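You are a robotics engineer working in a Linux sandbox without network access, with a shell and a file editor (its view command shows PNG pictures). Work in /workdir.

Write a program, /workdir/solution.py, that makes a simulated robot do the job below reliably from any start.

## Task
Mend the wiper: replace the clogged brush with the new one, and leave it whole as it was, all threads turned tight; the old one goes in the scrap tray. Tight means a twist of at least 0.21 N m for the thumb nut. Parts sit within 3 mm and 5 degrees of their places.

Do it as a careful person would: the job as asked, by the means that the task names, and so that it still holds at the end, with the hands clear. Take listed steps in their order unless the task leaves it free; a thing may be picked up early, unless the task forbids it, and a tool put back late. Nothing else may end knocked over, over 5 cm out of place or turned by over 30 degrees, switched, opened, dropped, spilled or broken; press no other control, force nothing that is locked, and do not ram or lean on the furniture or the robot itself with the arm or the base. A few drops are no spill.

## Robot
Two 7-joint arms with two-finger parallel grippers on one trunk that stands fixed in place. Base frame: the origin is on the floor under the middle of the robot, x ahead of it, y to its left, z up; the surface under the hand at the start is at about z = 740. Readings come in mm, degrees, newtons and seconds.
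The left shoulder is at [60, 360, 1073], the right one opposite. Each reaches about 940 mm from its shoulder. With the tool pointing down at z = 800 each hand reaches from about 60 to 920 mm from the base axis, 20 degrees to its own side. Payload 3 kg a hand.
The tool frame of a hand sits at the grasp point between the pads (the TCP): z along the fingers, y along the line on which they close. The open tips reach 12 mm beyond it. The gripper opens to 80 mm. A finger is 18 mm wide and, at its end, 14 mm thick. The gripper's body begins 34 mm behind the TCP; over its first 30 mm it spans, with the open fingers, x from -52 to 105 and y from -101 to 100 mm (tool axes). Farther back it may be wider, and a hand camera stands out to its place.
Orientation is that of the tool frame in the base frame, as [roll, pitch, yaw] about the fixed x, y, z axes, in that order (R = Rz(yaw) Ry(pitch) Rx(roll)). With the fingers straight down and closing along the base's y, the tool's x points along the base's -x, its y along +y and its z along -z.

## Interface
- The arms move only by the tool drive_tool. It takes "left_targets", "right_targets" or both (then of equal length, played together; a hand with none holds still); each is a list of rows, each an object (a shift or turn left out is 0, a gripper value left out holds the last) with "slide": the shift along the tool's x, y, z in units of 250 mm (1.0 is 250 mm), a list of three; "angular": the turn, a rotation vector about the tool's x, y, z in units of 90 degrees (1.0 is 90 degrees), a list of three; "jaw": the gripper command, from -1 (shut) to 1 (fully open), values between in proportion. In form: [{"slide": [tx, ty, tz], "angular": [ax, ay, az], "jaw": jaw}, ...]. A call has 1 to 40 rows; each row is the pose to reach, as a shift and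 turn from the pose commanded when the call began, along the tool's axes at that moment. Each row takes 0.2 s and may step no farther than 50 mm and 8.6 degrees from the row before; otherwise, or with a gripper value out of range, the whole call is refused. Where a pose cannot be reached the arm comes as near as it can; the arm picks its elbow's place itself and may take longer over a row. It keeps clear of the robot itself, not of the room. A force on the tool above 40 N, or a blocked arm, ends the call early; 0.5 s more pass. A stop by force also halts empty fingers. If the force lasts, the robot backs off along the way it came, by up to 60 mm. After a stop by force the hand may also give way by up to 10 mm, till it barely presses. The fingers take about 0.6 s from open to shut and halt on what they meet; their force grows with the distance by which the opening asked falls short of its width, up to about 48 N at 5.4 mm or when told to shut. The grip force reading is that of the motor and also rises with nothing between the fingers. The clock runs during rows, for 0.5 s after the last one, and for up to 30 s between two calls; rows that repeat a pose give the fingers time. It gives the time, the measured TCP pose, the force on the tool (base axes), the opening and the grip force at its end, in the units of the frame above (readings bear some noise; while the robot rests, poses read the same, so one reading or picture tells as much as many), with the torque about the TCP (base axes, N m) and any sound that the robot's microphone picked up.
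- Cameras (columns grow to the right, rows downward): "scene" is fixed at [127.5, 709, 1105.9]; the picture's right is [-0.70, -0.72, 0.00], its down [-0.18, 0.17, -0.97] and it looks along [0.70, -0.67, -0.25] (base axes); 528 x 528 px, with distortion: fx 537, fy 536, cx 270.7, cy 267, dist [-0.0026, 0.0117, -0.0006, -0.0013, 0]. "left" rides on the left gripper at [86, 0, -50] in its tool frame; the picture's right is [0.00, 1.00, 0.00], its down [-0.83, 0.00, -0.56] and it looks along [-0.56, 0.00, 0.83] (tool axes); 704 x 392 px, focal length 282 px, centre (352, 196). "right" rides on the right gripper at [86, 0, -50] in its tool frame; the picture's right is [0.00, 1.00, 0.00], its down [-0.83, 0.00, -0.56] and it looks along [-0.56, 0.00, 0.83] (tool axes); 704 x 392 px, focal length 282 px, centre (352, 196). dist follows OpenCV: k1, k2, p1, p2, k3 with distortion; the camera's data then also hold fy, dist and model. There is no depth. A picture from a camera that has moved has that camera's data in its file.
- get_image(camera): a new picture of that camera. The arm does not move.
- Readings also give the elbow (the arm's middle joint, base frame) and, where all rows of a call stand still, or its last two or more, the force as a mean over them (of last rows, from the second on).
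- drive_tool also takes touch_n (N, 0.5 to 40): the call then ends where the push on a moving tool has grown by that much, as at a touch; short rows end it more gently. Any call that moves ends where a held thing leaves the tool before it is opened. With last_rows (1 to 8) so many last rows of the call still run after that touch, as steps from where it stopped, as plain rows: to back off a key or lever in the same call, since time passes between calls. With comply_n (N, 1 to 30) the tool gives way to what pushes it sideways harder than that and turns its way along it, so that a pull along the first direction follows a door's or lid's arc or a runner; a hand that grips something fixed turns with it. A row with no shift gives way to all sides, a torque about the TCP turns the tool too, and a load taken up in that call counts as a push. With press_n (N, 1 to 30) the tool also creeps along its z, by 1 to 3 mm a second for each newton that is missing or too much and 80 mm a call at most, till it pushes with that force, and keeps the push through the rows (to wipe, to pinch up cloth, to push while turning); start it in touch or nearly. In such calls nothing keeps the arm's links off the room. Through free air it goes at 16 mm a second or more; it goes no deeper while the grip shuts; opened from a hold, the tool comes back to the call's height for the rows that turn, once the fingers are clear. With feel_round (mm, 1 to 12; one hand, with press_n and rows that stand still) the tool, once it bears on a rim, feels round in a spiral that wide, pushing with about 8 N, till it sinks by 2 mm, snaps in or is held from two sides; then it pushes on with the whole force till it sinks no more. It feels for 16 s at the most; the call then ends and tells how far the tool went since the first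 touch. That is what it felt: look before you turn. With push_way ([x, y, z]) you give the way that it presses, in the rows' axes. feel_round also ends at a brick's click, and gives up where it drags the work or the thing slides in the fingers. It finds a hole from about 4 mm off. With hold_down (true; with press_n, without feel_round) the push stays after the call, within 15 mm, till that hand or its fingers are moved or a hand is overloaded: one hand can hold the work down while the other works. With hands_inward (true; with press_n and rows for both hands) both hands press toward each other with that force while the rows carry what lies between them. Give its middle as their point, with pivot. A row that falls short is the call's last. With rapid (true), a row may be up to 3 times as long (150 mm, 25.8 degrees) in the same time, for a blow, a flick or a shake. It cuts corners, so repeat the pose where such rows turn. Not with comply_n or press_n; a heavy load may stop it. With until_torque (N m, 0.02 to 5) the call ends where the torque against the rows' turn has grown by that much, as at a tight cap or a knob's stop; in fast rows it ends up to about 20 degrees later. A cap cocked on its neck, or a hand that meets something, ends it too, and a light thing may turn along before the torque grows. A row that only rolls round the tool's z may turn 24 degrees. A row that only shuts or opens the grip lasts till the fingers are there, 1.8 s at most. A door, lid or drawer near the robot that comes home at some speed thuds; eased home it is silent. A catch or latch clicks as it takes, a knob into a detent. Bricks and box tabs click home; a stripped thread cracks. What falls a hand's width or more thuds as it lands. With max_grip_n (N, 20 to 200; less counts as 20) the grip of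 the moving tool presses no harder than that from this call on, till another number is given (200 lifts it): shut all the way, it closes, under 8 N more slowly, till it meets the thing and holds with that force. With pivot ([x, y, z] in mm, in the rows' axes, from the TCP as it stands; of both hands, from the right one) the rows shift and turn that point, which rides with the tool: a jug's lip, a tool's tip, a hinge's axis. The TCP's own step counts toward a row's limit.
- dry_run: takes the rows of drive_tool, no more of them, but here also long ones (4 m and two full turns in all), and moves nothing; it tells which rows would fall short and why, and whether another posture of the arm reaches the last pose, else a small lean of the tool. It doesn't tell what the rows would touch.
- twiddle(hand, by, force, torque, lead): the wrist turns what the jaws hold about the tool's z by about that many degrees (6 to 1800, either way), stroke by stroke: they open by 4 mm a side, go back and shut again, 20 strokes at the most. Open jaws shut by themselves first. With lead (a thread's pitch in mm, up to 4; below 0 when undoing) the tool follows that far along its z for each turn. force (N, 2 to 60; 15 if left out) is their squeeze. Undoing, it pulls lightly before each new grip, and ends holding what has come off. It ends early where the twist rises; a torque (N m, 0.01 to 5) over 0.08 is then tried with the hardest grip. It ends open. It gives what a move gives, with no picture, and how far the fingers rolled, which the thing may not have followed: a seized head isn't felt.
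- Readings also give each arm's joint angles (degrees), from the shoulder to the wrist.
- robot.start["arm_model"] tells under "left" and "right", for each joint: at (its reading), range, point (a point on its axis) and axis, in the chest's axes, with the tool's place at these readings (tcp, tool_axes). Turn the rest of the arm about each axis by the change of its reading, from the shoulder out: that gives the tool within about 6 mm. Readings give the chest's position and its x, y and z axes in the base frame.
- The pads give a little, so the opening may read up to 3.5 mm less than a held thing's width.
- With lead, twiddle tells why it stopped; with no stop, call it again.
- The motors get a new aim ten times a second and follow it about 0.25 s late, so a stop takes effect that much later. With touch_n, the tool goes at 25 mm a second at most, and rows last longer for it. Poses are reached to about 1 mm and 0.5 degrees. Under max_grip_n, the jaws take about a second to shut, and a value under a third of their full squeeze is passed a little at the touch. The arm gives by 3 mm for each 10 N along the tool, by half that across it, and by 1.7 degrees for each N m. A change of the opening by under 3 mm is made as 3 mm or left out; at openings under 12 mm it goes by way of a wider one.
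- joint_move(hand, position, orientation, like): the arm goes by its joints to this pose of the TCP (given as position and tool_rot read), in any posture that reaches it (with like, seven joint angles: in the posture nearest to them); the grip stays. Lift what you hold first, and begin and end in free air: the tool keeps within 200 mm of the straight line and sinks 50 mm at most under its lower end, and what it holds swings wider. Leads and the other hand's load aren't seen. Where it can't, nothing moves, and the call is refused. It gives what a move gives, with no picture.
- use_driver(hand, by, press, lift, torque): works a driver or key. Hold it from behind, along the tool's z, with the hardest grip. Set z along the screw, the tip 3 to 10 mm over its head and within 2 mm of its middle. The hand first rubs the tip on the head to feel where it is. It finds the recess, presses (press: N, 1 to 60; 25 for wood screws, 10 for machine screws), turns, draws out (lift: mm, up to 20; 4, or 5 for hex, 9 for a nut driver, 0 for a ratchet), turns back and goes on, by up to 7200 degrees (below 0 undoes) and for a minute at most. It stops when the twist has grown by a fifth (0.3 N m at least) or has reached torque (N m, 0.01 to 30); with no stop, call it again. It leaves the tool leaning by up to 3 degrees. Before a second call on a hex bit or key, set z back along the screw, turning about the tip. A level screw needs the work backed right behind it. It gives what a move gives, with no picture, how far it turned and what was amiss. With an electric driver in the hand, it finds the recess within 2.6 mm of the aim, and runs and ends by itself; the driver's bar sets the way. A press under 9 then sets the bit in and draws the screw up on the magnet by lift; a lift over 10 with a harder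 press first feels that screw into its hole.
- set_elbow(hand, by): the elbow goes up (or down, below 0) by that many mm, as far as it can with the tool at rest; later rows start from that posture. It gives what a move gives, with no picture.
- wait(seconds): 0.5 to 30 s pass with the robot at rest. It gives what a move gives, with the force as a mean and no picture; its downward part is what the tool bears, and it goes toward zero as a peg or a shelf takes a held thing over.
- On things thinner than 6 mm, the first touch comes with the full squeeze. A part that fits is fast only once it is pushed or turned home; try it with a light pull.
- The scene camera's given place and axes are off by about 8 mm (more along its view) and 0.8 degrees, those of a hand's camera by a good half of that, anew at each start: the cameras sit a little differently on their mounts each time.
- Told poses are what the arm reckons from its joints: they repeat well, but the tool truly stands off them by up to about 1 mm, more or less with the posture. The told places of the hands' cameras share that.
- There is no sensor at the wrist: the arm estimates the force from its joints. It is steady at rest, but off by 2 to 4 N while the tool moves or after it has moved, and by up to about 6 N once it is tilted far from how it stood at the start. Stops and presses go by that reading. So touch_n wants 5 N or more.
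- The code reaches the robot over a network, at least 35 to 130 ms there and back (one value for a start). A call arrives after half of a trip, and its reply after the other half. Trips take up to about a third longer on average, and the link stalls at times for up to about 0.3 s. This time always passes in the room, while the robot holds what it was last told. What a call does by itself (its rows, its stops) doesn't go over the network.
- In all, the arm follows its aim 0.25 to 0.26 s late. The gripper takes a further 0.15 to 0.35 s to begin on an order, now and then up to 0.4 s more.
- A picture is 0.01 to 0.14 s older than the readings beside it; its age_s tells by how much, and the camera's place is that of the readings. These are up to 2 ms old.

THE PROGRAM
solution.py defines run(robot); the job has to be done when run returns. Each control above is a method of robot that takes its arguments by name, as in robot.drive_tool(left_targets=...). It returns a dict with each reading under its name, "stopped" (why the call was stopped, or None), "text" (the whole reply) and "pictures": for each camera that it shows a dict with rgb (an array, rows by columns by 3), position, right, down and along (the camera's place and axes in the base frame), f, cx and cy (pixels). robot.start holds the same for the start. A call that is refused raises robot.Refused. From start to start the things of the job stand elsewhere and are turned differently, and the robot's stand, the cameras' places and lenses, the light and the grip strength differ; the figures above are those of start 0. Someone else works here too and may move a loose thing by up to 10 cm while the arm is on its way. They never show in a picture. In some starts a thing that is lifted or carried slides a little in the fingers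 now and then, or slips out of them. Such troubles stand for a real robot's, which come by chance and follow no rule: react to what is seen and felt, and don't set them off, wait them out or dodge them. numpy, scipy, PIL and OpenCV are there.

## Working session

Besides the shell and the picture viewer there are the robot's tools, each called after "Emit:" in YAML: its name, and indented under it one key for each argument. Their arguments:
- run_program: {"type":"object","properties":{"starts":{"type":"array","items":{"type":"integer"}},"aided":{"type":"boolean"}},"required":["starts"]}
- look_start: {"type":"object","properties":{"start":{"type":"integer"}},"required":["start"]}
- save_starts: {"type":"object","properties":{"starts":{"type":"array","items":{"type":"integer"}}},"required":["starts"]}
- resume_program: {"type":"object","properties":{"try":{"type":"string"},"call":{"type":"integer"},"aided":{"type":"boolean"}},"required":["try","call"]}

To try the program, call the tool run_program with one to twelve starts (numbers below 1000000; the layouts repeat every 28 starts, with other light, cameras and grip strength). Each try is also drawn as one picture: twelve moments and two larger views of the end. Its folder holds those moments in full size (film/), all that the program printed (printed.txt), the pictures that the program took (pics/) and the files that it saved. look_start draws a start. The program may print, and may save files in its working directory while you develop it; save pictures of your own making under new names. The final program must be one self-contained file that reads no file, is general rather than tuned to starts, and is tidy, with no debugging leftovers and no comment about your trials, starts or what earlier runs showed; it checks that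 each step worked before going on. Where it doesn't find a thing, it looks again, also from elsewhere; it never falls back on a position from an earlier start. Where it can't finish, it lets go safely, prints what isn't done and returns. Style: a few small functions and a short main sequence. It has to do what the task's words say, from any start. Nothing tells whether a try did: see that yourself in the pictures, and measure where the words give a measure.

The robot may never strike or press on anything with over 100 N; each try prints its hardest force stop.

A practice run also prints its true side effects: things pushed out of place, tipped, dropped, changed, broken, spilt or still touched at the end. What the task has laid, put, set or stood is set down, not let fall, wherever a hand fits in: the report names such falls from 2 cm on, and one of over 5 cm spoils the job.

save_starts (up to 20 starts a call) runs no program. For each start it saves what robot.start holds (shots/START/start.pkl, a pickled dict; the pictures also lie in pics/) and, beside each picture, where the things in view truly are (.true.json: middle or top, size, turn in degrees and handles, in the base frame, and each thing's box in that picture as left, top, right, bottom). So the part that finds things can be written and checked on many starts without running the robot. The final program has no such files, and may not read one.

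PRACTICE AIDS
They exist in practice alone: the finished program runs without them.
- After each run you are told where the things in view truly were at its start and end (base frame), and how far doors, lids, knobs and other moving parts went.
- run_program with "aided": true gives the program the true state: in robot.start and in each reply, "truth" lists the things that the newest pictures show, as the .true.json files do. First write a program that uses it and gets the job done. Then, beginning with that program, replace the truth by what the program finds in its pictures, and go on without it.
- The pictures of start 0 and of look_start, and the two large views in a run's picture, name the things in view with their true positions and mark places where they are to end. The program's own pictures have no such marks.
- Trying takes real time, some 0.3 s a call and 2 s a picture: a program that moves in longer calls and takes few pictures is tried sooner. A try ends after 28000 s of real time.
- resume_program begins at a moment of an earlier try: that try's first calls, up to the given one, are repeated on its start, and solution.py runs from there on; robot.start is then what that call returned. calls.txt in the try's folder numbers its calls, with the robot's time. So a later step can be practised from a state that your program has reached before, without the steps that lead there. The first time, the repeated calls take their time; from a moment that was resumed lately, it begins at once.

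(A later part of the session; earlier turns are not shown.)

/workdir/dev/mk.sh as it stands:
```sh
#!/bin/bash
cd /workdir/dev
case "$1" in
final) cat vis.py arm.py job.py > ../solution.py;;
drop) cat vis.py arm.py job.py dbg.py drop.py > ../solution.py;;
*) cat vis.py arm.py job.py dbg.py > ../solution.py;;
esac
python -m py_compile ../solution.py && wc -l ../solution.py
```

```bash
cd /workdir; cat dev/job.py
```

```text
# ---------------------------------------------------------------- the job

NUT_REST, THREAD = 114.1, 1.25
STROKE, STROKE_RISE = 110, 0.38
LEANS = [(pitch, roll) for pitch in range(-60, 61, 20) for roll in range(-60, 61, 20)]


@dataclass(eq=False)
class Thing:
    """Something to be found: mark is a point on it that has its colour, turn how far it may be turned either way."""
    name: str
    solids: list
    colour: tuple
    mark: tuple
    turn: float
    place: np.ndarray = None


@dataclass(eq=False, kw_only=True)
class Part(Thing):
    """A part of the wiper. Its seat, and its height while it is on the studs, count from the wiper's foot.

    grasp and width tell how it is held, other_holds how else it can be, and tilts at which pitches it can lie.
    """
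    grasp: np.ndarray
    width: float
    seat: float
    tray: Thing
    spot: tuple
    stud: float = 0
    other_holds: tuple = ()
    tilts: tuple = (0,)
    height: float = None

    def laid(self):
        return self.tray.place @ pose(*self.spot, FLOOR)


def brush(name, colour, tray):
    ends = [(pose(0, y, 13.5, yaw=90) @ DOWN, 24) for y in (48, -48)]
    return Part(name, BRUSH, colour, (-28, 0, 11), 180, grasp=pose(-29.5, 0, 15.3, 180, 20) @ DOWN, width=49.5,
                seat=70, tray=tray, spot=(0, 0), other_holds=ends)


def sleeve(stud, tray, spot):
    return Part("spacer sleeve", SLEEVE, BLACK, (8, 0, 16), 0, grasp=up(16) @ DOWN, width=23.2,
                seat=82.1, tray=tray, spot=spot, stud=stud, tilts=(0, 90))


def guard(tray, spot):
    holds = [(pose(-3, y, 8.3, yaw=90) @ DOWN, 62) for y in (0, 45, -45)] + [(pose(-32, 0, 21) @ DOWN, 40)]
    return Part("finger guard", GUARD, YELLOW, (10, 0, 4.5), 180, grasp=pose(-31.5, 0, 21, 90, 12) @ DOWN, width=4.5,
                seat=102.2, tray=tray, spot=spot, other_holds=holds, tilts=(0, 160, -90))


def nut(stud, tray, spot):
    return Part("thumb nut", NUT, YELLOW, (9.5, 0, 14), 0, grasp=up(14.5) @ DOWN, width=27,
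                seat=106.8, tray=tray, spot=spot, stud=stud, tilts=(0, 45, 90, 180))


def swung(grasp, yaw, pitch):
    """A grasp turned about the middle of the pads."""
    return grasp @ pose(z=6, yaw=yaw, pitch=pitch) @ up(-6)


class Job:
    def __init__(self, robot):
        self.hands = [Hand(robot, "left"), Hand(robot, "right")]
        self.hand, self.turning, self.bench = self.hands[0], None, TABLE
        self.trays = tray, scrap, spares = (Thing("parts tray", PARTS_TRAY, GREY, (0, 0, FLOOR), 30),
                                            Thing("scrap tray", SCRAP_TRAY, RED, (0, 0, FLOOR), 90),
                                            Thing("spares tray", SPARES_TRAY, BLUE, (-45, 70, FLOOR), 90))
        self.old, self.new = brush("clogged brush", BROWN, scrap), brush("new brush", BLACK, spares)
        self.sleeves = [sleeve(STUD, tray, (45, -45)), sleeve(-STUD, tray, (15, -80))]
        self.guard = guard(tray, (2, 62))
        self.nuts = [nut(STUD, tray, (-15, -45)), nut(-STUD, tray, (-45, -80))]
        self.parts = [self.new, self.old, *self.sleeves, self.guard, *self.nuts]
        for part in self.parts[1:]:
            part.height = part.seat
        self.wiper = Thing("wiper", self.stack(), GREY, (-45, 60, 14), 30)

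    # ---- finding things

    def stack(self, without=None):
        """The solids of the wiper with the parts that are on it."""
        return BODY + [solid._replace(drawn=solid.drawn and part is not self.turning)
                       for part in self.parts if part.height and part is not without
                       for solid in moved(part.solids, (0, part.stud, part.height))]

    def on_stud(self, part, height):
        return self.wiper.place @ pose(0, part.stud, height)

    def onto(self, thing, view):
        """The view, less what the held part and the wiper hide of a thing."""
        held = [(self.hand.load.solids, view.tool @ self.hand.grip)] if self.hand.load else []
        return view.behind(*held, *([] if thing is self.wiper else [(self.stack(thing), self.wiper.place)]))

    def survey(self):
        """Finds the wiper, the trays and the new brush, from above both halves of the bench."""
        found = {thing: [] for thing in (self.wiper, self.new, *self.trays)}
        for yaw in (0, 25, -25):
            for hand in self.hands:
                middle = np.array([750, 190 * hand.sign, TABLE])
                view = hand.look_from(vantage(middle, 450, yaw * hand.sign))
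                view.camera = view.tool @ pad_mount(view)
                for thing, places in found.items():
                    places += search(view.behind(), thing, middle + [0, 0, FLOOR * (thing is self.new)], 330)
            missing = [thing.name for thing, places in found.items() if not self.adopt(thing, places, 0.5)]
            if not missing:
                return
        raise Mishap("not found: " + ", ".join(missing))

    def adopt(self, thing, found, least):
        """Takes the best of the places found for a thing, other than its twin's, if that one is good enough."""
        twins = [part for part in self.parts if part.solids is thing.solids and part is not thing and not part.height]
        found = [(place, score) for place, score in found if all(apart(place, twin.place) > 15 for twin in twins)]
        place, score = max(found, key=lambda pair: pair[1], default=(None, 0))
        if score > least:
            thing.place = up(self.bench - place[2, 3]) @ place if thing in self.trays else place
        return score > least

    def calibrate(self, hand):
        """Measures how a camera sits on its hand, from the pads and from the wiper seen from several sides."""
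        looks = pose(-70, 0, 220), pose(z=170, yaw=60), pose(z=170, yaw=-60), pose(-60, 0, 170, pitch=-30), up(170)
        self.use(hand)
        for _ in range(3):
            views = [hand.look_from(self.wiper.place @ look @ DOWN) for look in looks]
            hand.mount = np.median([pad_mount(view) for view in views], axis=0)
            views[0].camera = views[0].tool @ hand.mount
            self.track(self.wiper, views[0])
            hand.mount, score = refine_mount([v.behind() for v in views], hand.mount, self.stack(), self.wiper.place)
            if score > 0.45:
                self.track(self.wiper, hand.look())
                self.bench = self.wiper.place[2, 3]
                return
        raise Mishap(f"the {hand.side} camera's pictures of the wiper do not agree")

    def sight(self, thing, view):
        """Measures the place of a free-standing thing anew; tells whether the view shows it."""
        self.wiper.solids, view = self.stack(), self.onto(thing, view)
        sure, least = (0.55, 0.36) if thing is self.wiper else (0.65, 0.55)
        found = [settle([view], thing.solids, thing.place, pose(*thing.place[:3, 3]), [5, 5, 0, 3, 0, 0], STANDING)]
        if self.adopt(thing, found, sure):
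            return True
        return self.adopt(thing, found + search(view, thing, thing.place[:3, 3], 130), least)

    def track(self, thing, view):
        """Tells whether a thing is where it was. If it is not, it is found, from elsewhere if need be."""
        before = thing.place
        if self.sight(thing, view):
            return apart(before, thing.place) < 8 and abs(heading(thing.place @ inv(before))) < 6
        for yaw in (0, 50, -50):
            if self.sight(thing, self.hand.look_from(vantage(before[:3, 3], 330, yaw))):
                return False
        raise Mishap(f"the {thing.name} is not to be seen")

    def gauge(self, part, view, about, spread=4):
        """Measures how high a part stands on its stud; tells whether it is there."""
        start, slack = self.on_stud(part, about), [0.3, 0.3, 5, 0.3, 0.5, 0.5]
        place, score = settle([self.onto(part, view)], part.solids, start, start, [0, 0, spread, 0, 0, 0], slack)
        if score > 0.45:
            part.place, part.height = place, (inv(self.wiper.place) @ place)[2, 3]
        return score > 0.45

    def recover(self, part):
        """Finds a part that got away: on its stud, or else lying or leaning on the bench or on the wiper."""
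        below = np.r_[(self.wiper if part.place is None else part).place[:2, 3], self.bench]
        view, part.height = self.hand.look_from(self.wiper.place @ pose(-40, part.stud, 190) @ DOWN), None
        self.sight(self.wiper, view)
        if self.gauge(part, view, (part.seat + TIP) / 2, (TIP - part.seat) / 2 + 1):
            return
        for distance, radius in ((280, 150), (450, 330)):
            views = [self.onto(part, self.hand.look_from(vantage(below, distance, yaw))) for yaw in (0, 60, -60)]
            found = []
            for tilts, least in (([(tilt, 0) for tilt in part.tilts], 0.7), ([] if part.stud else LEANS, 0.5)):
                lies = [resting(part.solids, pose(pitch=pitch, roll=roll)) for pitch, roll in tilts]
                rough = [(*guess, view.camera[:3, 3]) for view in views for lie in lies for height in (5, part.seat)
                         for guess in guesses(view, part, below + [0, 0, height], radius, lie)]
                rough.sort(key=lambda guess: -guess[1])
                found += [locate(views, part.solids, start, eye) for start, _, eye in rough[:16]]
                if self.adopt(part, found, least):
                    return
        raise Mishap(f"the {part.name} is not to be seen")

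    def check_grip(self, view):
        """Measures how the held part sits in the fingers; tells whether it shows there."""
        hand, ranges, slack = self.hand, [12, 0, 16, 0, 12, 0], [5, 0.3, 5, 0.5, 5, 0.5]
        place, score = settle([view.behind()], hand.load.solids, view.tool @ hand.grip, view.tool, ranges, slack)
        if score > 0.4:
            hand.grip, hand.load.place = inv(view.tool) @ place, place
        return score > 0.4

    # ---- choosing how to take and to lay

    def has_room(self, tool, width):
        """Whether the open hand reaches a tool frame, and can come straight down to it."""
        if tool[2, 2] > -0.55 or not self.hand.reaches(tool):
            return False
        loose = [part for part in self.parts if not part.height and part is not self.hand.load]
        things = [(self.stack(), self.wiper.place)] + [(thing.solids, thing.place) for thing in (*self.trays, *loose)]
        things = [([s._replace(half=s.half + [2.6, 2.6, 0.2]) for s in solids], place) for solids, place in things]
        points = carry(tool, gripper(width + 16))
        points = points[points[:, 2] < self.bench + TIP + 30]
        return (points[:, 2] > self.bench).all() and not hidden(things, tool[:3, 3] + [0, 0, 1e5], points).any()

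    def choose_grasp(self, part):
        """The grasp of a loose part that has room and is most like the usual one, with the part's width there."""
        holds = [(part.grasp, part.width), *part.other_holds]
        spins = range(-180, 180, 15) if part.stud else [0]
        options = itertools.product(range(len(holds)), spins, (0, 180), range(-180, 180, 5), (0, 1, 2, 4, 6))
        for hold, spin, flip, pitch, lift in sorted(options, key=lambda o: abs(np.array(o)) @ [30, 0.02, 0.1, 1, 3]):
            place, grasp = part.place @ pose(yaw=spin), swung(holds[hold][0], flip, pitch)
            if self.has_room(up(lift) @ place @ grasp, holds[hold][1]):
                part.place = place
                return inv(place) @ up(lift) @ place @ grasp, holds[hold][1]
        raise Mishap(f"there is no room for the fingers at the {part.name}")

    def choose_drop_off(self, part):
        """The tool frame that has room and brings the held part down in its tray most nearly upright."""
        hand, tools = self.hand, []
        options = itertools.product((0, 180, 90, -90), range(-180, 180, 3), (1.5, 4, 8))
        for turn, pitch, gap in sorted(options, key=lambda o: abs(np.array(o)) @ [0.1, 1, 1]):
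            lie = resting(part.solids, pose(yaw=turn) @ inv(hand.grip) @ pose(pitch=pitch) @ hand.grip)
            tools.append(part.laid() @ up(gap) @ lie @ inv(hand.grip))
            if self.has_room(tools[-1], hand.span):
                return tools[-1]
        return tools[0]

    # ---- handling parts

    def use(self, hand):
        self.hand = hand
        self.hands[hand is self.hands[0]].park()

    def approach(self, part):
        """Brings the open hand above a part, which it measures anew; gives the grasp and the width to expect."""
        for _ in range(4):
            grasp, width = (part.grasp, part.width) if part.height else self.choose_grasp(part)
            place = self.on_stud(part, TIP + 15) if part.height else up(70) @ part.place
            view = self.hand.look_from(place @ grasp, width + 16)
            if self.track(self.wiper if part.height else part, view):
                if part.height and not self.gauge(part, view, part.height):
                    break
                return grasp, width
        raise Mishap(f"the {part.name} is not where it seemed to be")

    def take(self, part, goal):
        """Grips a part and lifts it clear, with the hand that best reaches both it and the goal."""
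        places = goal, self.on_stud(part, part.height) if part.height else pose(*part.place[:3, 3])
        hand = min(self.hands, key=lambda hand: max(hand.stretch(place @ part.grasp) for place in places))
        self.use(hand)
        grasp, width = self.approach(part)
        if part.height and part in self.nuts:
            self.unscrew(part)
        tool = part.place @ grasp
        hand.go(up(0 if apart(hand.tool, tool) < 10 else 25) @ tool)
        if hand.ease(tool):
            hand.go(up(1.5) @ hand.tool)
        if apart(hand.tool, tool) > 8:
            raise Mishap(f"the fingers do not get to the {part.name}")
        hand.set_jaw(0)
        if abs(hand.width - width) > 2.5:
            raise Mishap(f"the fingers missed the {part.name}")
        on_wiper, tool = apart(part.place, self.wiper.place @ up(TIP)) < 90, hand.tool
        hand.load, hand.grip, hand.span, part.height = part, inv(grasp), width, None
        if hand.ease(up(max(20, on_wiper * (self.bench + TIP + 8 - part.place[2, 3]))) @ tool, 14):
            hand.ease(tool)
            hand.set_jaw(width + 16)
            raise Mishap(f"the {part.name} does not come off")

    def lay(self, part):
        """Sets the held part down in its tray."""
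        hand, tray = self.hand, part.tray
        for _ in range(3):
            view = hand.look_from(up(130) @ self.choose_drop_off(part))
            self.check_grip(view)
            if self.track(tray, view):
                break
        tool = self.choose_drop_off(part)
        hand.go(up(55) @ tool)
        if hand.ease(tool, 8) and apart(hand.tool, tool) > 8:
            hand.ease(tool, 12)
        hand.set_jaw(hand.span + 16)
        part.place = pose(*part.place[:2, 3], self.bench + FLOOR, heading(part.place))
        hand.go(up(70) @ hand.tool)
        if not self.sight(part, hand.look()):
            raise Mishap(f"the {part.name} does not stand as it should")
        if (abs(inv(tray.place) @ part.place)[:2, 3] > tray.solids[0].half[:2] - 10).any():
            raise Mishap(f"the {part.name} is not in the {tray.name}")

    def hover(self, part):
        """Holds the part just above the studs, in line with them as nearly as the arm can."""
        hand, aside = self.hand, pose(x=0 if part.stud else -40)
        for _ in range(3):
            view = hand.look_from(self.on_stud(part, TIP + 22) @ part.grasp @ aside)
            self.check_grip(view)
            if self.track(self.wiper, view):
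                break
        for _ in range(5):
            hand.go(self.on_stud(part, TIP + 4) @ inv(hand.grip), step=20)
            view = hand.look()
            if not self.check_grip(view):
                raise Mishap(f"the {part.name} does not sit well in the fingers")
            if part.stud:
                self.sight(self.wiper, view)
            if norm((inv(self.on_stud(part, TIP)) @ part.place)[:2, 3]) < 0.35:
                return

    def put_on(self, part, rest):
        """Slides the held part down the studs to the height rest, trying a little to each side where it catches."""
        hand = self.hand
        if norm((hand.grip @ part.grasp)[:3, :3] - np.eye(3)) > 0.3:
            raise Mishap(f"the {part.name} has to be set down and gripped anew")
        self.hover(part)
        for x, y in ((0, 0), (-0.7, 0), (0.7, 0), (0, 0.7), (0, -0.7), (-1.5, 0), (1.5, 0), (0, 1.5), (0, -1.5)):
            hand.go(up(rest - 1 - (inv(self.wiper.place) @ part.place)[2, 3]) @ hand.tool, step=3, touch_n=10)
            self.check_grip(hand.look())
            height = (inv(self.wiper.place) @ part.place)[2, 3]
            if height < rest + 2:
                break
            hand.go(self.on_stud(part, height + 2) @ pose(x, y) @ inv(hand.grip))
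        else:
            raise Mishap(f"the {part.name} does not go down the stud")
        hand.set_jaw(part.width + 16)
        part.height = rest

    # ---- turning nuts

    def centre(self, nut, yaw=-25):
        """Puts the open fingers round a nut. Yaws from -25 to 85 keep them clear of the guard's tab."""
        self.turning = nut
        self.hand.go(self.on_stud(nut, nut.height) @ pose(yaw=yaw * np.sign(nut.stud)) @ nut.grasp, step=15)

    def check_nut(self, nut):
        view = self.hand.look()
        if not (self.track(self.wiper, view) and self.gauge(nut, view, nut.height)):
            self.approach(nut)

    def spin(self, nut, strokes):
        """Turns a nut by strokes of the wrist; below 0 undoes it."""
        rolls, wide = -np.sign(nut.stud) * np.linspace(0, STROKE, 6), nut.width + 10
        out, back = (0, wide) if strokes * rolls[-1] > 0 else (wide, 0)
        rows = [row(pose(yaw=roll), out) for roll in rolls] + [row(pose(yaw=roll), back) for roll in rolls[::-1]]
        self.centre(nut)
        self.hand.drive(rows * abs(strokes) + [row(np.eye(4), wide)])
        self.check_nut(nut)

    def unscrew(self, nut):
        """Undoes a nut till it rises no more."""
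        for _ in range(14):
            before = nut.height
            self.spin(nut, -3)
            if before > NUT_REST - 0.8 and nut.height - before < 0.6:
                return

    def screw(self, nut):
        """Runs a nut down and tightens it, till it has twice withstood a twist well above what counts as tight."""
        for _ in range(14):
            strokes = int((nut.height - nut.seat - 0.5) / STROKE_RISE)
            if strokes > 0:
                self.spin(nut, min(strokes, 3))
            if strokes < 3:
                break
        firm = 0
        for torque in [0.35] * 12 + [0.3] * 6:
            self.centre(nut, 30 + 45 * np.sign(nut.stud))
            stopped = self.hand.call("twiddle", hand=self.hand.side, by=60, force=60, torque=torque, lead=THREAD)
            self.check_nut(nut)
            firm += "torque asked for" in stopped and nut.height < nut.seat + 1
            if firm == 2:
                return
        raise Mishap("the thumb nut does not get tight")

    # ---- the steps

    def remove(self, part):
        self.take(part, part.laid())
        self.lay(part)

    def install(self, part):
        rest = NUT_REST if part in self.nuts else part.seat
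        if not part.height or part.height > rest + 1.5:
            self.take(part, self.on_stud(part, rest))
            self.put_on(part, rest)
        self.approach(part)
        if part.height > rest + 1.5:
            raise Mishap(f"the {part.name} is not down on its seat")
        if part in self.nuts:
            self.screw(part)

    def persist(self, step, part):
        """Does a step; after a mishap it finds the part and starts the step over."""
        for attempt in range(8):
            try:
                if attempt:
                    self.let_go()
                    self.recover(part)
                return step(part)
            except Mishap as mishap:
                print(f"Trouble: {mishap}.")
        raise Mishap("it failed again and again")

    def let_go(self):
        """Empties the hand, setting down what it holds."""
        if self.hand.load:
            self.lay(self.hand.load)
        if self.hand.width < 75:
            self.hand.set_jaw(self.hand.width + 10)


def run(robot):
    job = Job(robot)
    steps = [(f"take off the {part.name}", job.persist, job.remove, part)
             for part in (*job.nuts, job.guard, *job.sleeves, job.old)]
    steps += [(f"put on the {part.name}", job.persist, job.install, part)
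              for part in (job.new, *job.sleeves, job.guard, *job.nuts)]
    steps = [("find the things", job.survey)] + [("check a camera", job.calibrate, h) for h in job.hands[::-1]] + steps
    try:
        while steps:
            steps[0][1](*steps[0][2:])
            steps.pop(0)
        print("The wiper is mended.")
    except Mishap as mishap:
        print(f"Stopped: {mishap}. Not done: " + "; ".join(step[0] for step in steps) + ".")
    try:
        job.let_go()
        job.hand.park()
    except Mishap as mishap:
        print(f"The hand could not be taken clear: {mishap}.")
```

```bash
cd /workdir; dev/mk.sh; cat dev/lg.sh; nproc; free -g
```

```text
1007 ../solution.py
#!/bin/bash
# lg.sh run from to [max]
sed -n "/$2/,/$3/p" runs/$1/log.txt | sed -E "s/ +/ /g; s/\[ /[/g; s/\['stopped in row [0-9]+ \((l|r)[a-z]+ hand\): the force on the tool changed by as much as was asked.*\] F/TOUCH F/; s/>track>sight//; s/[a-z_]+>//g; s/(thumb|spacer|finger) //; s/stopped: the twist at the wrist rose to the torque asked for/TORQUE/; s/\.([0-9])[0-9]/.\1/g4; s/ rel F/ F/; s/'//g" | cut -c1-170 | head -${4:-60}
2
               total        used        free      shared  buff/cache   available
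Mem:               3           0           3           0           0           3
Swap:              0           0           0
```

Emit:
run_program:
  starts: [29,37,41,43,45,46]
  aided: true

```text
start 29: the program ran to its end; ended at 990 s after 525 calls; force stops 0; side effects: none; picture: runs/017_start29/film.png
truly, at the start (base frame, mm): orange flap bar middle [766.0, 50.0, 794.0], turned -90.0 degrees; spacer bar middle [745.0, 50.0, 804.0], turned -90.0 degrees; brush middle [832.0, 363.0, 750.0], turned -100.0 degrees; spacer sleeve middle [745.0, 86.0, 832.0], turned -90.0 degrees; finger guard middle [742.0, 50.0, 855.0], turned -90.0 degrees; thumb nut middle [745.0, 86.0, 855.0], turned -90.0 degrees; thumb nut middle [745.0, 14.0, 855.0], turned -90.0 degrees; clogged brush middle [729.0, 50.0, 816.0], turned -90.0 degrees; scrap top [795.0, -250.0, 744.0], turned -90.0 degrees; parts tray middle [650.0, 320.0, 746.0], turned -90.0 degrees; wiper block middle [745.0, 50.0, 802.0], turned -90.0 degrees; spares tray middle [833.0, 363.0, 747.0], turned -103.0 degrees; scrap tray middle [795.0, -250.0, 755.0], turned -90.0 degrees
truly, at the end (base frame, mm): orange flap bar middle [765.0, 50.0, 794.0], turned -91.0 degrees; spacer bar middle [744.0, 50.0, 804.0], turned -91.0 degrees; brush middle [728.0, 50.0, 816.0], turned -91.0 degrees; spacer sleeve middle [744.0, 86.0, 832.0], turned -91.0 degrees; spacer sleeve middle [743.0, 14.0, 832.0], turned -98.0 degrees; finger guard middle [741.0, 50.0, 855.0], turned -91.0 degrees; thumb nut middle [744.0, 86.0, 855.0], turned 8.0 degrees; thumb nut middle [743.0, 14.0, 855.0], turned 28.0 degrees; clogged brush middle [795.0, -251.0, 750.0], turned -90.0 degrees; scrap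 top [795.0, -250.0, 744.0], turned -90.0 degrees; parts tray middle [650.0, 319.0, 746.0], turned -90.0 degrees; spares tray middle [833.0, 363.0, 747.0], turned -103.0 degrees; scrap tray middle [795.0, -250.0, 755.0], turned -90.0 degrees
984 The wiper is mended.

start 37: the program ran to its end; ended at 977 s after 531 calls; force stops 0; side effects: none; picture: runs/017_start37/film.png
truly, at the start (base frame, mm): orange flap bar middle [766.0, 0.0, 794.0], turned -90.0 degrees; spacer bar middle [745.0, 0.0, 804.0], turned -90.0 degrees; brush middle [807.0, 283.0, 750.0], turned -88.0 degrees; spacer sleeve middle [745.0, 36.0, 832.0], turned -90.0 degrees; spacer sleeve middle [745.0, -36.0, 832.0], turned -90.0 degrees; finger guard middle [742.0, 0.0, 855.0], turned -90.0 degrees; thumb nut middle [745.0, 36.0, 855.0], turned -90.0 degrees; thumb nut middle [745.0, -36.0, 855.0], turned -90.0 degrees; clogged brush middle [729.0, 0.0, 816.0], turned -90.0 degrees; scrap top [795.0, -300.0, 744.0], turned -90.0 degrees; parts tray middle [650.0, 270.0, 746.0], turned -90.0 degrees; scrap tray middle [795.0, -300.0, 755.0], turned -90.0 degrees; spares tray middle [808.0, 284.0, 747.0], turned -91.0 degrees; wiper block middle [745.0, 0.0, 802.0], turned -90.0 degrees
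truly, at the end (base frame, mm): orange flap bar middle [765.0, -2.0, 794.0], turned -90.0 degrees; spacer bar middle [744.0, -2.0, 804.0], turned -90.0 degrees; brush middle [729.0, -2.0, 816.0], turned -90.0 degrees; spacer sleeve middle [744.0, 35.0, 832.0], turned -88.0 degrees; spacer sleeve middle [744.0, -37.0, 832.0], turned -94.0 degrees; finger guard middle [741.0, -1.0, 855.0], turned -90.0 degrees; thumb nut middle [744.0, 35.0, 855.0], turned 16.0 degrees; thumb nut middle [744.0, -37.0, 855.0], turned 10.0 degrees; clogged brush middle [795.0, -301.0, 750.0], turned -91.0 degrees; scrap top [795.0, -300.0, 744.0], turned -90.0 degrees; parts tray middle [650.0, 270.0, 746.0], turned -90.0 degrees; scrap tray middle [795.0, -300.0, 755.0], turned -90.0 degrees; spares tray middle [808.0, 284.0, 747.0], turned -91.0 degrees
972 The wiper is mended.

start 41: the program ran to its end; ended at 961 s after 511 calls; force stops 0; side effects: none; picture: runs/017_start41/film.png
truly, at the start (base frame, mm): orange flap bar middle [766.0, 0.0, 794.0], turned -90.0 degrees; spacer bar middle [745.0, 0.0, 804.0], turned -90.0 degrees; brush middle [858.0, 256.0, 750.0], turned -80.0 degrees; finger guard middle [742.0, 0.0, 855.0], turned -90.0 degrees; thumb nut middle [745.0, 36.0, 855.0], turned -90.0 degrees; thumb nut middle [745.0, -36.0, 855.0], turned -90.0 degrees; clogged brush middle [729.0, 0.0, 816.0], turned -90.0 degrees; scrap top [795.0, -300.0, 744.0], turned -90.0 degrees; wiper block middle [745.0, 0.0, 802.0], turned -90.0 degrees; parts tray middle [650.0, 270.0, 746.0], turned -90.0 degrees; scrap tray middle [795.0, -300.0, 755.0], turned -90.0 degrees
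truly, at the end (base frame, mm): orange flap bar middle [767.0, 0.0, 794.0], turned -90.0 degrees; spacer bar middle [745.0, 0.0, 804.0], turned -90.0 degrees; brush middle [730.0, 1.0, 816.0], turned -90.0 degrees; spacer sleeve middle [745.0, -36.0, 832.0], turned -83.0 degrees; finger guard middle [742.0, 0.0, 855.0], turned -90.0 degrees; thumb nut middle [745.0, 36.0, 855.0], turned 6.0 degrees; thumb nut middle [745.0, -36.0, 855.0], turned -4.0 degrees; clogged brush middle [795.0, -301.0, 750.0], turned -90.0 degrees; scrap top [795.0, -300.0, 744.0], turned -90.0 degrees; parts tray middle [650.0, 272.0, 746.0], turned -90.0 degrees; scrap tray middle [795.0, -300.0, 755.0], turned -90.0 degrees
955 The wiper is mended.

start 43: the program ran to its end; ended at 979 s after 540 calls; force stops 0; side effects: none; picture: runs/017_start43/film.png
truly, at the start (base frame, mm): orange flap bar middle [766.0, -50.0, 794.0], turned -90.0 degrees; spacer bar middle [745.0, -50.0, 804.0], turned -90.0 degrees; brush middle [823.0, 169.0, 750.0], turned -82.0 degrees; finger guard middle [742.0, -50.0, 855.0], turned -90.0 degrees; thumb nut middle [745.0, -14.0, 855.0], turned -90.0 degrees; thumb nut middle [745.0, -86.0, 855.0], turned -90.0 degrees; clogged brush middle [729.0, -50.0, 816.0], turned -90.0 degrees; scrap top [795.0, -350.0, 744.0], turned -90.0 degrees; parts tray middle [650.0, 220.0, 746.0], turned -90.0 degrees; scrap tray middle [795.0, -350.0, 755.0], turned -90.0 degrees; wiper block middle [745.0, -50.0, 802.0], turned -90.0 degrees
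truly, at the end (base frame, mm): orange flap bar middle [767.0, -49.0, 794.0], turned -90.0 degrees; spacer bar middle [745.0, -50.0, 804.0], turned -90.0 degrees; brush middle [730.0, -50.0, 816.0], turned -90.0 degrees; spacer sleeve middle [745.0, -86.0, 832.0], turned -90.0 degrees; finger guard middle [742.0, -50.0, 855.0], turned -90.0 degrees; thumb nut middle [745.0, -14.0, 855.0], turned 41.0 degrees; thumb nut middle [745.0, -86.0, 855.0], turned 51.0 degrees; clogged brush middle [796.0, -350.0, 750.0], turned -90.0 degrees; scrap top [795.0, -350.0, 744.0], turned -90.0 degrees; parts tray middle [648.0, 221.0, 746.0], turned -90.0 degrees; scrap tray middle [795.0, -350.0, 755.0], turned -90.0 degrees
302 Trouble: the thumb nut slipped out of the fingers.
973 The wiper is mended.

start 45: the program ran to its end; ended at 967 s after 524 calls; force stops 0; side effects: none; picture: runs/017_start45/film.png
truly, at the start (base frame, mm): orange flap bar middle [766.0, 0.0, 794.0], turned -90.0 degrees; spacer bar middle [745.0, 0.0, 804.0], turned -90.0 degrees; brush middle [834.0, 318.0, 750.0], turned -80.0 degrees; finger guard middle [742.0, 0.0, 855.0], turned -90.0 degrees; thumb nut middle [745.0, 36.0, 855.0], turned -90.0 degrees; thumb nut middle [745.0, -36.0, 855.0], turned -90.0 degrees; clogged brush middle [729.0, 0.0, 816.0], turned -90.0 degrees; scrap top [795.0, -300.0, 744.0], turned -90.0 degrees; parts tray middle [650.0, 270.0, 746.0], turned -90.0 degrees; spares tray middle [835.0, 319.0, 747.0], turned -83.0 degrees; wiper block middle [745.0, 0.0, 802.0], turned -90.0 degrees
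truly, at the end (base frame, mm): orange flap bar middle [767.0, 0.0, 794.0], turned -90.0 degrees; spacer bar middle [745.0, 0.0, 804.0], turned -90.0 degrees; brush middle [730.0, 0.0, 816.0], turned -90.0 degrees; spacer sleeve middle [745.0, -36.0, 832.0], turned -97.0 degrees; finger guard middle [742.0, 0.0, 855.0], turned -90.0 degrees; thumb nut middle [745.0, 36.0, 855.0], turned 29.0 degrees; thumb nut middle [745.0, -36.0, 855.0], turned -6.0 degrees; clogged brush middle [796.0, -300.0, 750.0], turned -89.0 degrees; scrap top [795.0, -300.0, 744.0], turned -90.0 degrees; parts tray middle [650.0, 270.0, 746.0], turned -90.0 degrees; scrap tray middle [795.0, -300.0, 755.0], turned -90.0 degrees; spares tray middle [835.0, 319.0, 747.0], turned -83.0 degrees
961 The wiper is mended.

start 46: the program ran to its end; ended at 972 s after 513 calls; force stops 0; side effects: none; picture: runs/017_start46/film.png
truly, at the start (base frame, mm): orange flap bar middle [766.0, 50.0, 794.0], turned -90.0 degrees; spacer bar middle [745.0, 50.0, 804.0], turned -90.0 degrees; brush middle [822.0, 369.0, 750.0], turned -76.0 degrees; spacer sleeve middle [745.0, 86.0, 832.0], turned -90.0 degrees; finger guard middle [742.0, 50.0, 855.0], turned -90.0 degrees; thumb nut middle [745.0, 86.0, 855.0], turned -90.0 degrees; thumb nut middle [745.0, 14.0, 855.0], turned -90.0 degrees; clogged brush middle [729.0, 50.0, 816.0], turned -90.0 degrees; scrap top [795.0, -250.0, 744.0], turned -90.0 degrees; parts tray middle [650.0, 320.0, 746.0], turned -90.0 degrees; spares tray middle [824.0, 370.0, 747.0], turned -79.0 degrees; scrap tray middle [795.0, -250.0, 755.0], turned -90.0 degrees; wiper block middle [745.0, 50.0, 802.0], turned -90.0 degrees
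truly, at the end (base frame, mm): orange flap bar middle [766.0, 49.0, 794.0], turned -91.0 degrees; spacer bar middle [744.0, 50.0, 804.0], turned -91.0 degrees; brush middle [728.0, 50.0, 816.0], turned -91.0 degrees; spacer sleeve middle [743.0, 14.0, 832.0], turned -81.0 degrees; finger guard middle [741.0, 50.0, 855.0], turned -91.0 degrees; thumb nut middle [744.0, 86.0, 855.0], turned 13.0 degrees; thumb nut middle [743.0, 14.0, 855.0], turned 9.0 degrees; clogged brush middle [797.0, -250.0, 750.0], turned -90.0 degrees; scrap top [795.0, -250.0, 744.0], turned -90.0 degrees; parts tray middle [650.0, 320.0, 746.0], turned -90.0 degrees; spares tray middle [824.0, 370.0, 747.0], turned -79.0 degrees; scrap tray middle [795.0, -250.0, 755.0], turned -90.0 degrees
966 The wiper is mended.
```

```bash
cd /workdir; for s in 29 37 41 43 45 46; do echo "== $s"; grep -c "put_on grip" runs/017_start$s/log.txt; grep "put_on grip" runs/017_start$s/log.txt | sed -E 's/ +/ /g; s/\[ /[/g; s/[a-z_]+>//g' | sed -E 's/.*grip (.*) ([01]\.[0-9]+) \[.*rel (\[[^]]*\]).*/\1 \2 \3/' | cut -c1-90; tail -1 runs/017_start$s/log.txt; done
```

```text
== 29
7
new brush 0.63 [0.68 -0.18 70.16 -0.12 0.17 0.03]
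spacer sleeve 0.62 [-0.28 -0.1 82.79 0.2 -0.23 -0.33]
spacer sleeve 0.59 [-0.31 -0.1 82.18 0.26 0.3 0.15]
finger guard 0.77 [0.26 -0.31 107.2 0.12 -0.08 0.19]
finger guard 0.78 [0.05 -0.3 102.47 0.11 -0.25 0.11]
thumb nut 0.71 [0.12 0.15 113.96 -0.05 0.2 -0.01]
thumb nut 0.65 [-0.19 0.47 114.09 -0.1 0.16 0.02]
 990 END cpu 55
== 37
6
new brush 0.64 [0.03 -0.21 69.41 -0.01 -0.21 -0.07]
spacer sleeve 0.56 [-0.18 0.03 82.36 -0.04 -0.04 0.42]
spacer sleeve 0.55 [0.3 -0.25 82.17 -0.04 -0.06 -0.09]
finger guard 0.76 [-0.27 0.08 103.04 0.14 -0.14 0.17]
thumb nut 0.69 [0.96 0.12 113.67 0.33 -2.08 -0.11]
thumb nut 0.68 [0.41 0.25 114.37 0. -0.09 0.19]
 977 END cpu 54
== 41
6
new brush 0.65 [-0.15 0.71 70.11 0.2 -0.05 -0.03]
spacer sleeve 0.61 [-0.18 -0.09 82.15 0.06 -0.49 0.1 ]
spacer sleeve 0.59 [0.27 0.11 82.09 0.13 -0.27 -0. ]
finger guard 0.79 [-0. 0.07 102.85 0.08 -0.2 -0.02]
thumb nut 0.71 [-0.25 -0.02 114.02 -0.04 -0.05 0.06]
thumb nut 0.66 [0.19 -0.29 114.44 -0. -0.09 0.12]
 961 END cpu 51
== 43
7
new brush 0.70 [-0.27 -0.61 106.9 -0.33 -0.51 0.05]
new brush 0.68 [0.41 -0.2 69.7 0.05 -0. -0.13]
spacer sleeve 0.55 [-0.12 0.07 82.26 0.02 0.08 0.17]
spacer sleeve 0.60 [0.05 0.08 82.11 -0.27 0.03 -0.02]
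finger guard 0.79 [-0.47 -0.2 102.52 -0.29 -0.59 -0.01]
thumb nut 0.73 [0.2 0.16 113.75 -0.01 -0.41 0.19]
thumb nut 0.67 [-0.46 0.06 114.36 0.21 -0.01 -0.25]
 979 END cpu 55
== 45
6
new brush 0.69 [0.16 -0.27 70.45 -0.03 -0.01 -0.07]
spacer sleeve 0.60 [-0.13 0.04 82.59 -0.07 -0.26 -0.01]
spacer sleeve 0.65 [0.26 0.17 82. 0.23 -0.08 -0.07]
finger guard 0.81 [-0.01 0.05 102.62 0.13 0.17 0.12]
thumb nut 0.67 [0.53 0.1 113.78 0.07 -0.2 -0.17]
thumb nut 0.69 [0.29 0.22 113.97 -0.07 -0.1 -0.03]
 967 END cpu 52
== 46
7
new brush 0.59 [-0.57 -0.36 106.06 0.3 -0.19 0.05]
new brush 0.66 [-0.05 -0.5 69.64 -0.16 -0.02 0.33]
spacer sleeve 0.53 [-0.02 -0.13 82.28 0.3 -0.04 -0.3 ]
spacer sleeve 0.55 [-0.27 0.09 81.8 0.09 0.18 0.09]
finger guard 0.81 [-0.26 0.28 102.89 0.09 0.17 0.17]
thumb nut 0.68 [0.6 -0.4 114.07 -0.27 -1.38 -0.14]
thumb nut 0.66 [0.39 -0.17 113.58 0.36 -0.09 0.11]
 972 END cpu 49
```

```bash
cd /workdir; grep -n "PRINT" runs/017_start43/log.txt; awk '$1>=285 && $1<=345' runs/017_start43/log.txt | sed -E "s/ +/ /g; s/\[ /[/g" | cut -c1-200
```

```text
59: 302 PRINT Trouble: the thumb nut slipped out of the fingers.
252: 973 PRINT The wiper is mended.
 294 #33 take>unscrew>spin>check_nut>track>sight wiper OK [0.67] [745.01 -48.88 740.02 0.29] err [0. 1.1 0. ]
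 294 #33 gauge thumb nut 0.66 114.11 tcp [0.07 -0.25 129.14]
 297 go take [744.81 -84.8 868.63] off [-0.09 -0.2 0.23 -0.11 -0.04 0.05] F [0.3, 1.1, 0.0] str 650
 300 go take [744.8 -85. 888.3] off [-0.1 0.1 -0.4 0.1 0. 0. ] F [0.5, 1.3, -1.5] str 650
 302 >> ['heard: thud', 'stopped in row 6 (right hand): the held thing left the tool; the commanded pose is now the measured one'] F [0.1, 0.6, -1.2] at [625.4, 106.9, 914.4] w 0.0
 302 PRINT Trouble: the thumb nut slipped out of the fingers.
 306 #34 recover>sight wiper OK [0.7] [744.54 -48.98 740.11 0.2 0.05 -0. ] err [-0.5 1. 0.1]
 306 #34 gauge thumb nut 0.19 False tcp [-39.96 -0.26 190.19]
 317 #37 recover thumb nut OK [0.73 0.73 0.73] [635.9 157.91 743.12 -3.07 0.37 -1.15] err [-0.1 0.9 -0.9]
 328 go take>use [520. -440. 1000.] off [0.1 -0.3 4.5 0.2 0.2 -0.2] F [0.1, 1.0, 0.3] str 402
 333 #38 take>approach>track>sight thumb nut OK [0.81] [636.62 155.39 742.11 -65.04] err [0.6 -1.6 -1.9]
 336 go take [636.74 155.67 756.61] off [-0.33 -0.42 -0.28 -0.14 -0.09 0.01] F [1.2, -1.3, 0.9] str 535
 339 go take [636. 155.7 776.8] off [-0.1 0.96 0.68 -0. 0. 0.1 ] F [-1.1, -0.7, -2.5] str 532
 345 #39 lay grip thumb nut 0.70 [1.51 -0.24 -1.19 0.01 1.21 -0.65] rel F [-2.5, -0.6, -1.5]
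 345 #39 lay>track>sight parts tray OK [0.85] [648.2 220.34 739.24 -0.27] err [0.2 0.3 -0.8]
```

```bash
cd /workdir; sed -i 's/(1.0, 3.6) if self.tool\[2, 3\] < 790 else (1.5, 3.0) if self.tool\[2, 3\] > 850 and self.load.name == .thumb nut. else (2.2, 4.5)/(1.0, 5.0) if self.tool[2, 3] < 790 else (1.5, 5.0) if self.tool[2, 3] > 850 and self.load.name == "thumb nut" else (2.2, 6.0)/' dev/drop.py; grep -n "uniform" dev/drop.py; dev/mk.sh drop
```

```text
8:        if _D['t0'] is None: _D['t0'] = _S['t']; _D['dt'] = _D['rng'].uniform(*((1.0, 5.0) if self.tool[2, 3] < 790 else (1.5, 5.0) if self.tool[2, 3] > 850 and self.load.name == "thumb nut" else (2.2, 6.0)))
1037 ../solution.py
```

Emit:
run_program:
  starts: [29,37,41,43]
  aided: true

```text
start 29: the simulator could not run this start; take another

start 37: the simulator could not run this start; take another

start 41: the simulator could not run this start; take another

start 43: the program ran to its end; ended at 1466 s after 665 calls; force stops 0; side effects: wh worn was dropped, not set down; wh nut0 was dropped, not set down; wh brush was dropped, not set down; wh nut1 was dropped, not set down; picture: runs/018_start43/film.png
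truly, at the start (base frame, mm): orange flap bar middle [766.0, -50.0, 794.0], turned -90.0 degrees; spacer bar middle [745.0, -50.0, 804.0], turned -90.0 degrees; brush middle [823.0, 169.0, 750.0], turned -82.0 degrees; finger guard middle [742.0, -50.0, 855.0], turned -90.0 degrees; thumb nut middle [745.0, -14.0, 855.0], turned -90.0 degrees; thumb nut middle [745.0, -86.0, 855.0], turned -90.0 degrees; clogged brush middle [729.0, -50.0, 816.0], turned -90.0 degrees; scrap top [795.0, -350.0, 744.0], turned -90.0 degrees; parts tray middle [650.0, 220.0, 746.0], turned -90.0 degrees; scrap tray middle [795.0, -350.0, 755.0], turned -90.0 degrees; wiper block middle [745.0, -50.0, 802.0], turned -90.0 degrees
truly, at the end (base frame, mm): orange flap bar middle [767.0, -50.0, 794.0], turned -90.0 degrees; spacer bar middle [745.0, -50.0, 804.0], turned -90.0 degrees; brush middle [730.0, -50.0, 816.0], turned -90.0 degrees; spacer sleeve middle [745.0, -15.0, 832.0], turned -85.0 degrees; spacer sleeve middle [166.0, -131.0, 58.0], turned 36.0 degrees; finger guard middle [651.0, 283.0, 757.0], turned -90.0 degrees; thumb nut middle [639.0, 176.0, 752.0], turned 116.0 degrees; thumb nut middle [606.0, 142.0, 752.0], turned 156.0 degrees; clogged brush middle [797.0, -351.0, 750.0], turned -90.0 degrees; scrap top [795.0, -350.0, 744.0], turned -90.0 degrees; parts tray middle [650.0, 220.0, 746.0], turned -90.0 degrees; scrap tray middle [795.0, -350.0, 755.0], turned -90.0 degrees
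183 Trouble: the thumb nut slipped out of the fingers.
375 Trouble: the thumb nut slipped out of the fingers.
447 Trouble: the finger guard slipped out of the fingers.
467 Trouble: there is no room for the fingers at the finger guard.
505 Trouble: there is no room for the fingers at the finger guard.
541 Trouble: there is no room for the fingers at the finger guard.
578 Trouble: there is no room for the fingers at the finger guard.
617 Trouble: there is no room for the fingers at the finger guard.
652 Trouble: there is no room for the fingers at the finger guard.
689 Trouble: there is no room for the fingers at the finger guard.
689 FAILED remove finger guard it failed again and again
721 Trouble: the spacer sleeve slipped out of the fingers.
816 Trouble: the spacer sleeve slipped out of the fingers.
875 Trouble: the clogged brush slipped out of the fingers.
966 Trouble: the new brush slipped out of the fingers.
1057 Trouble: the spacer sleeve slipped out of the fingers.
1149 Trouble: the spacer sleeve slipped out of the fingers.
1185 Trouble: the spacer sleeve is not to be seen.
1227 Trouble: the spacer sleeve is not to be seen.
1248 Trouble: there is no room for the fingers at the spacer sleeve.
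1283 Trouble: there is no room for the fingers at the spacer sleeve.
1349 Trouble: the spacer sleeve is not to be seen.
1371 Trouble: there is no room for the fingers at the spacer sleeve.
1437 Trouble: there is no room for the fingers at the spacer sleeve.
1437 FAILED install spacer sleeve it failed again and again
1437 Stopped: it failed again and again. Not done: put on the spacer sleeve; put on the finger guard; put on the thumb nut; put on the thumb nut.
```

```bash
cd /workdir; ls -d runs/018* runs/016*; for s in 29 37 41; do ls runs/018_start$s 2>/dev/null | head -5; tail -5 runs/018_start$s/log.txt | cut -c1-200; done; df -h /workdir | tail -1; du -sh runs
```

```text
runs/016_start29
runs/016_start37
runs/016_start41
runs/016_start43
runs/016_start45
runs/016_start46
runs/016_start49
runs/016_start50
runs/018_start29
runs/018_start37
runs/018_start41
runs/018_start43
log.txt
p001_survey.pkl
p002_survey.pkl
p003_calibrate-calibrate.pkl
p004_calibrate-calibrate.pkl
 750    >> ['heard: thud'] F [1.2, 0.2, 0.0] at [724.1, 162.0, 915.1] w 29.2
 750 DROP spacer sleeve dt 4.6 [724.1 162.  915.1]
 753 PRINT Trouble: the spacer sleeve slipped out of the fingers.
 766 #82 recover>sight wiper OK [0.69] [743.36  50.44 739.17  -0.83   0.     0.03] err [-0.6  0.4 -0.8]
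 766 #82   gauge spacer sleeve 0.07 False tcp [-39.4    0.13 189.92]
log.txt
p001_survey.pkl
p002_survey.pkl
p003_calibrate-calibrate.pkl
p004_calibrate-calibrate.pkl
 604 PRINT Trouble: the finger guard slipped out of the fingers.
 609 #78 recover>sight wiper no [0.24]
 609 #78 recover>sight wiper no [0.24 0.11 0.11]
 609 #78   gauge finger guard 0.11 False tcp [-39.82   0.32 189.98]
 622 #81 recover finger guard no [0.38 0.37 0.35]
log.txt
p001_survey.pkl
p002_survey.pkl
p003_calibrate-calibrate.pkl
p004_calibrate-calibrate.pkl
 675 PRINT Trouble: the spacer sleeve slipped out of the fingers.
 679 #78 recover>sight wiper OK [0.69] [746.03  -1.3  739.57   4.72   0.01   0.03] err [ 0.   0.7 -0.4]
 679 #78   gauge spacer sleeve 0.05 False tcp [-40.08   0.36 188.95]
 690 #81 recover spacer sleeve no [0.65 0.65 0.65]
 690 #81 recover spacer sleeve OK [0.65 0.65 0.65] [664.04 250.   754.65 160.81  82.86 -96.55] err [ 2.  10.   8.7]
/dev/vda        252G  6.2G   75G   8% /
4.8G	runs
```

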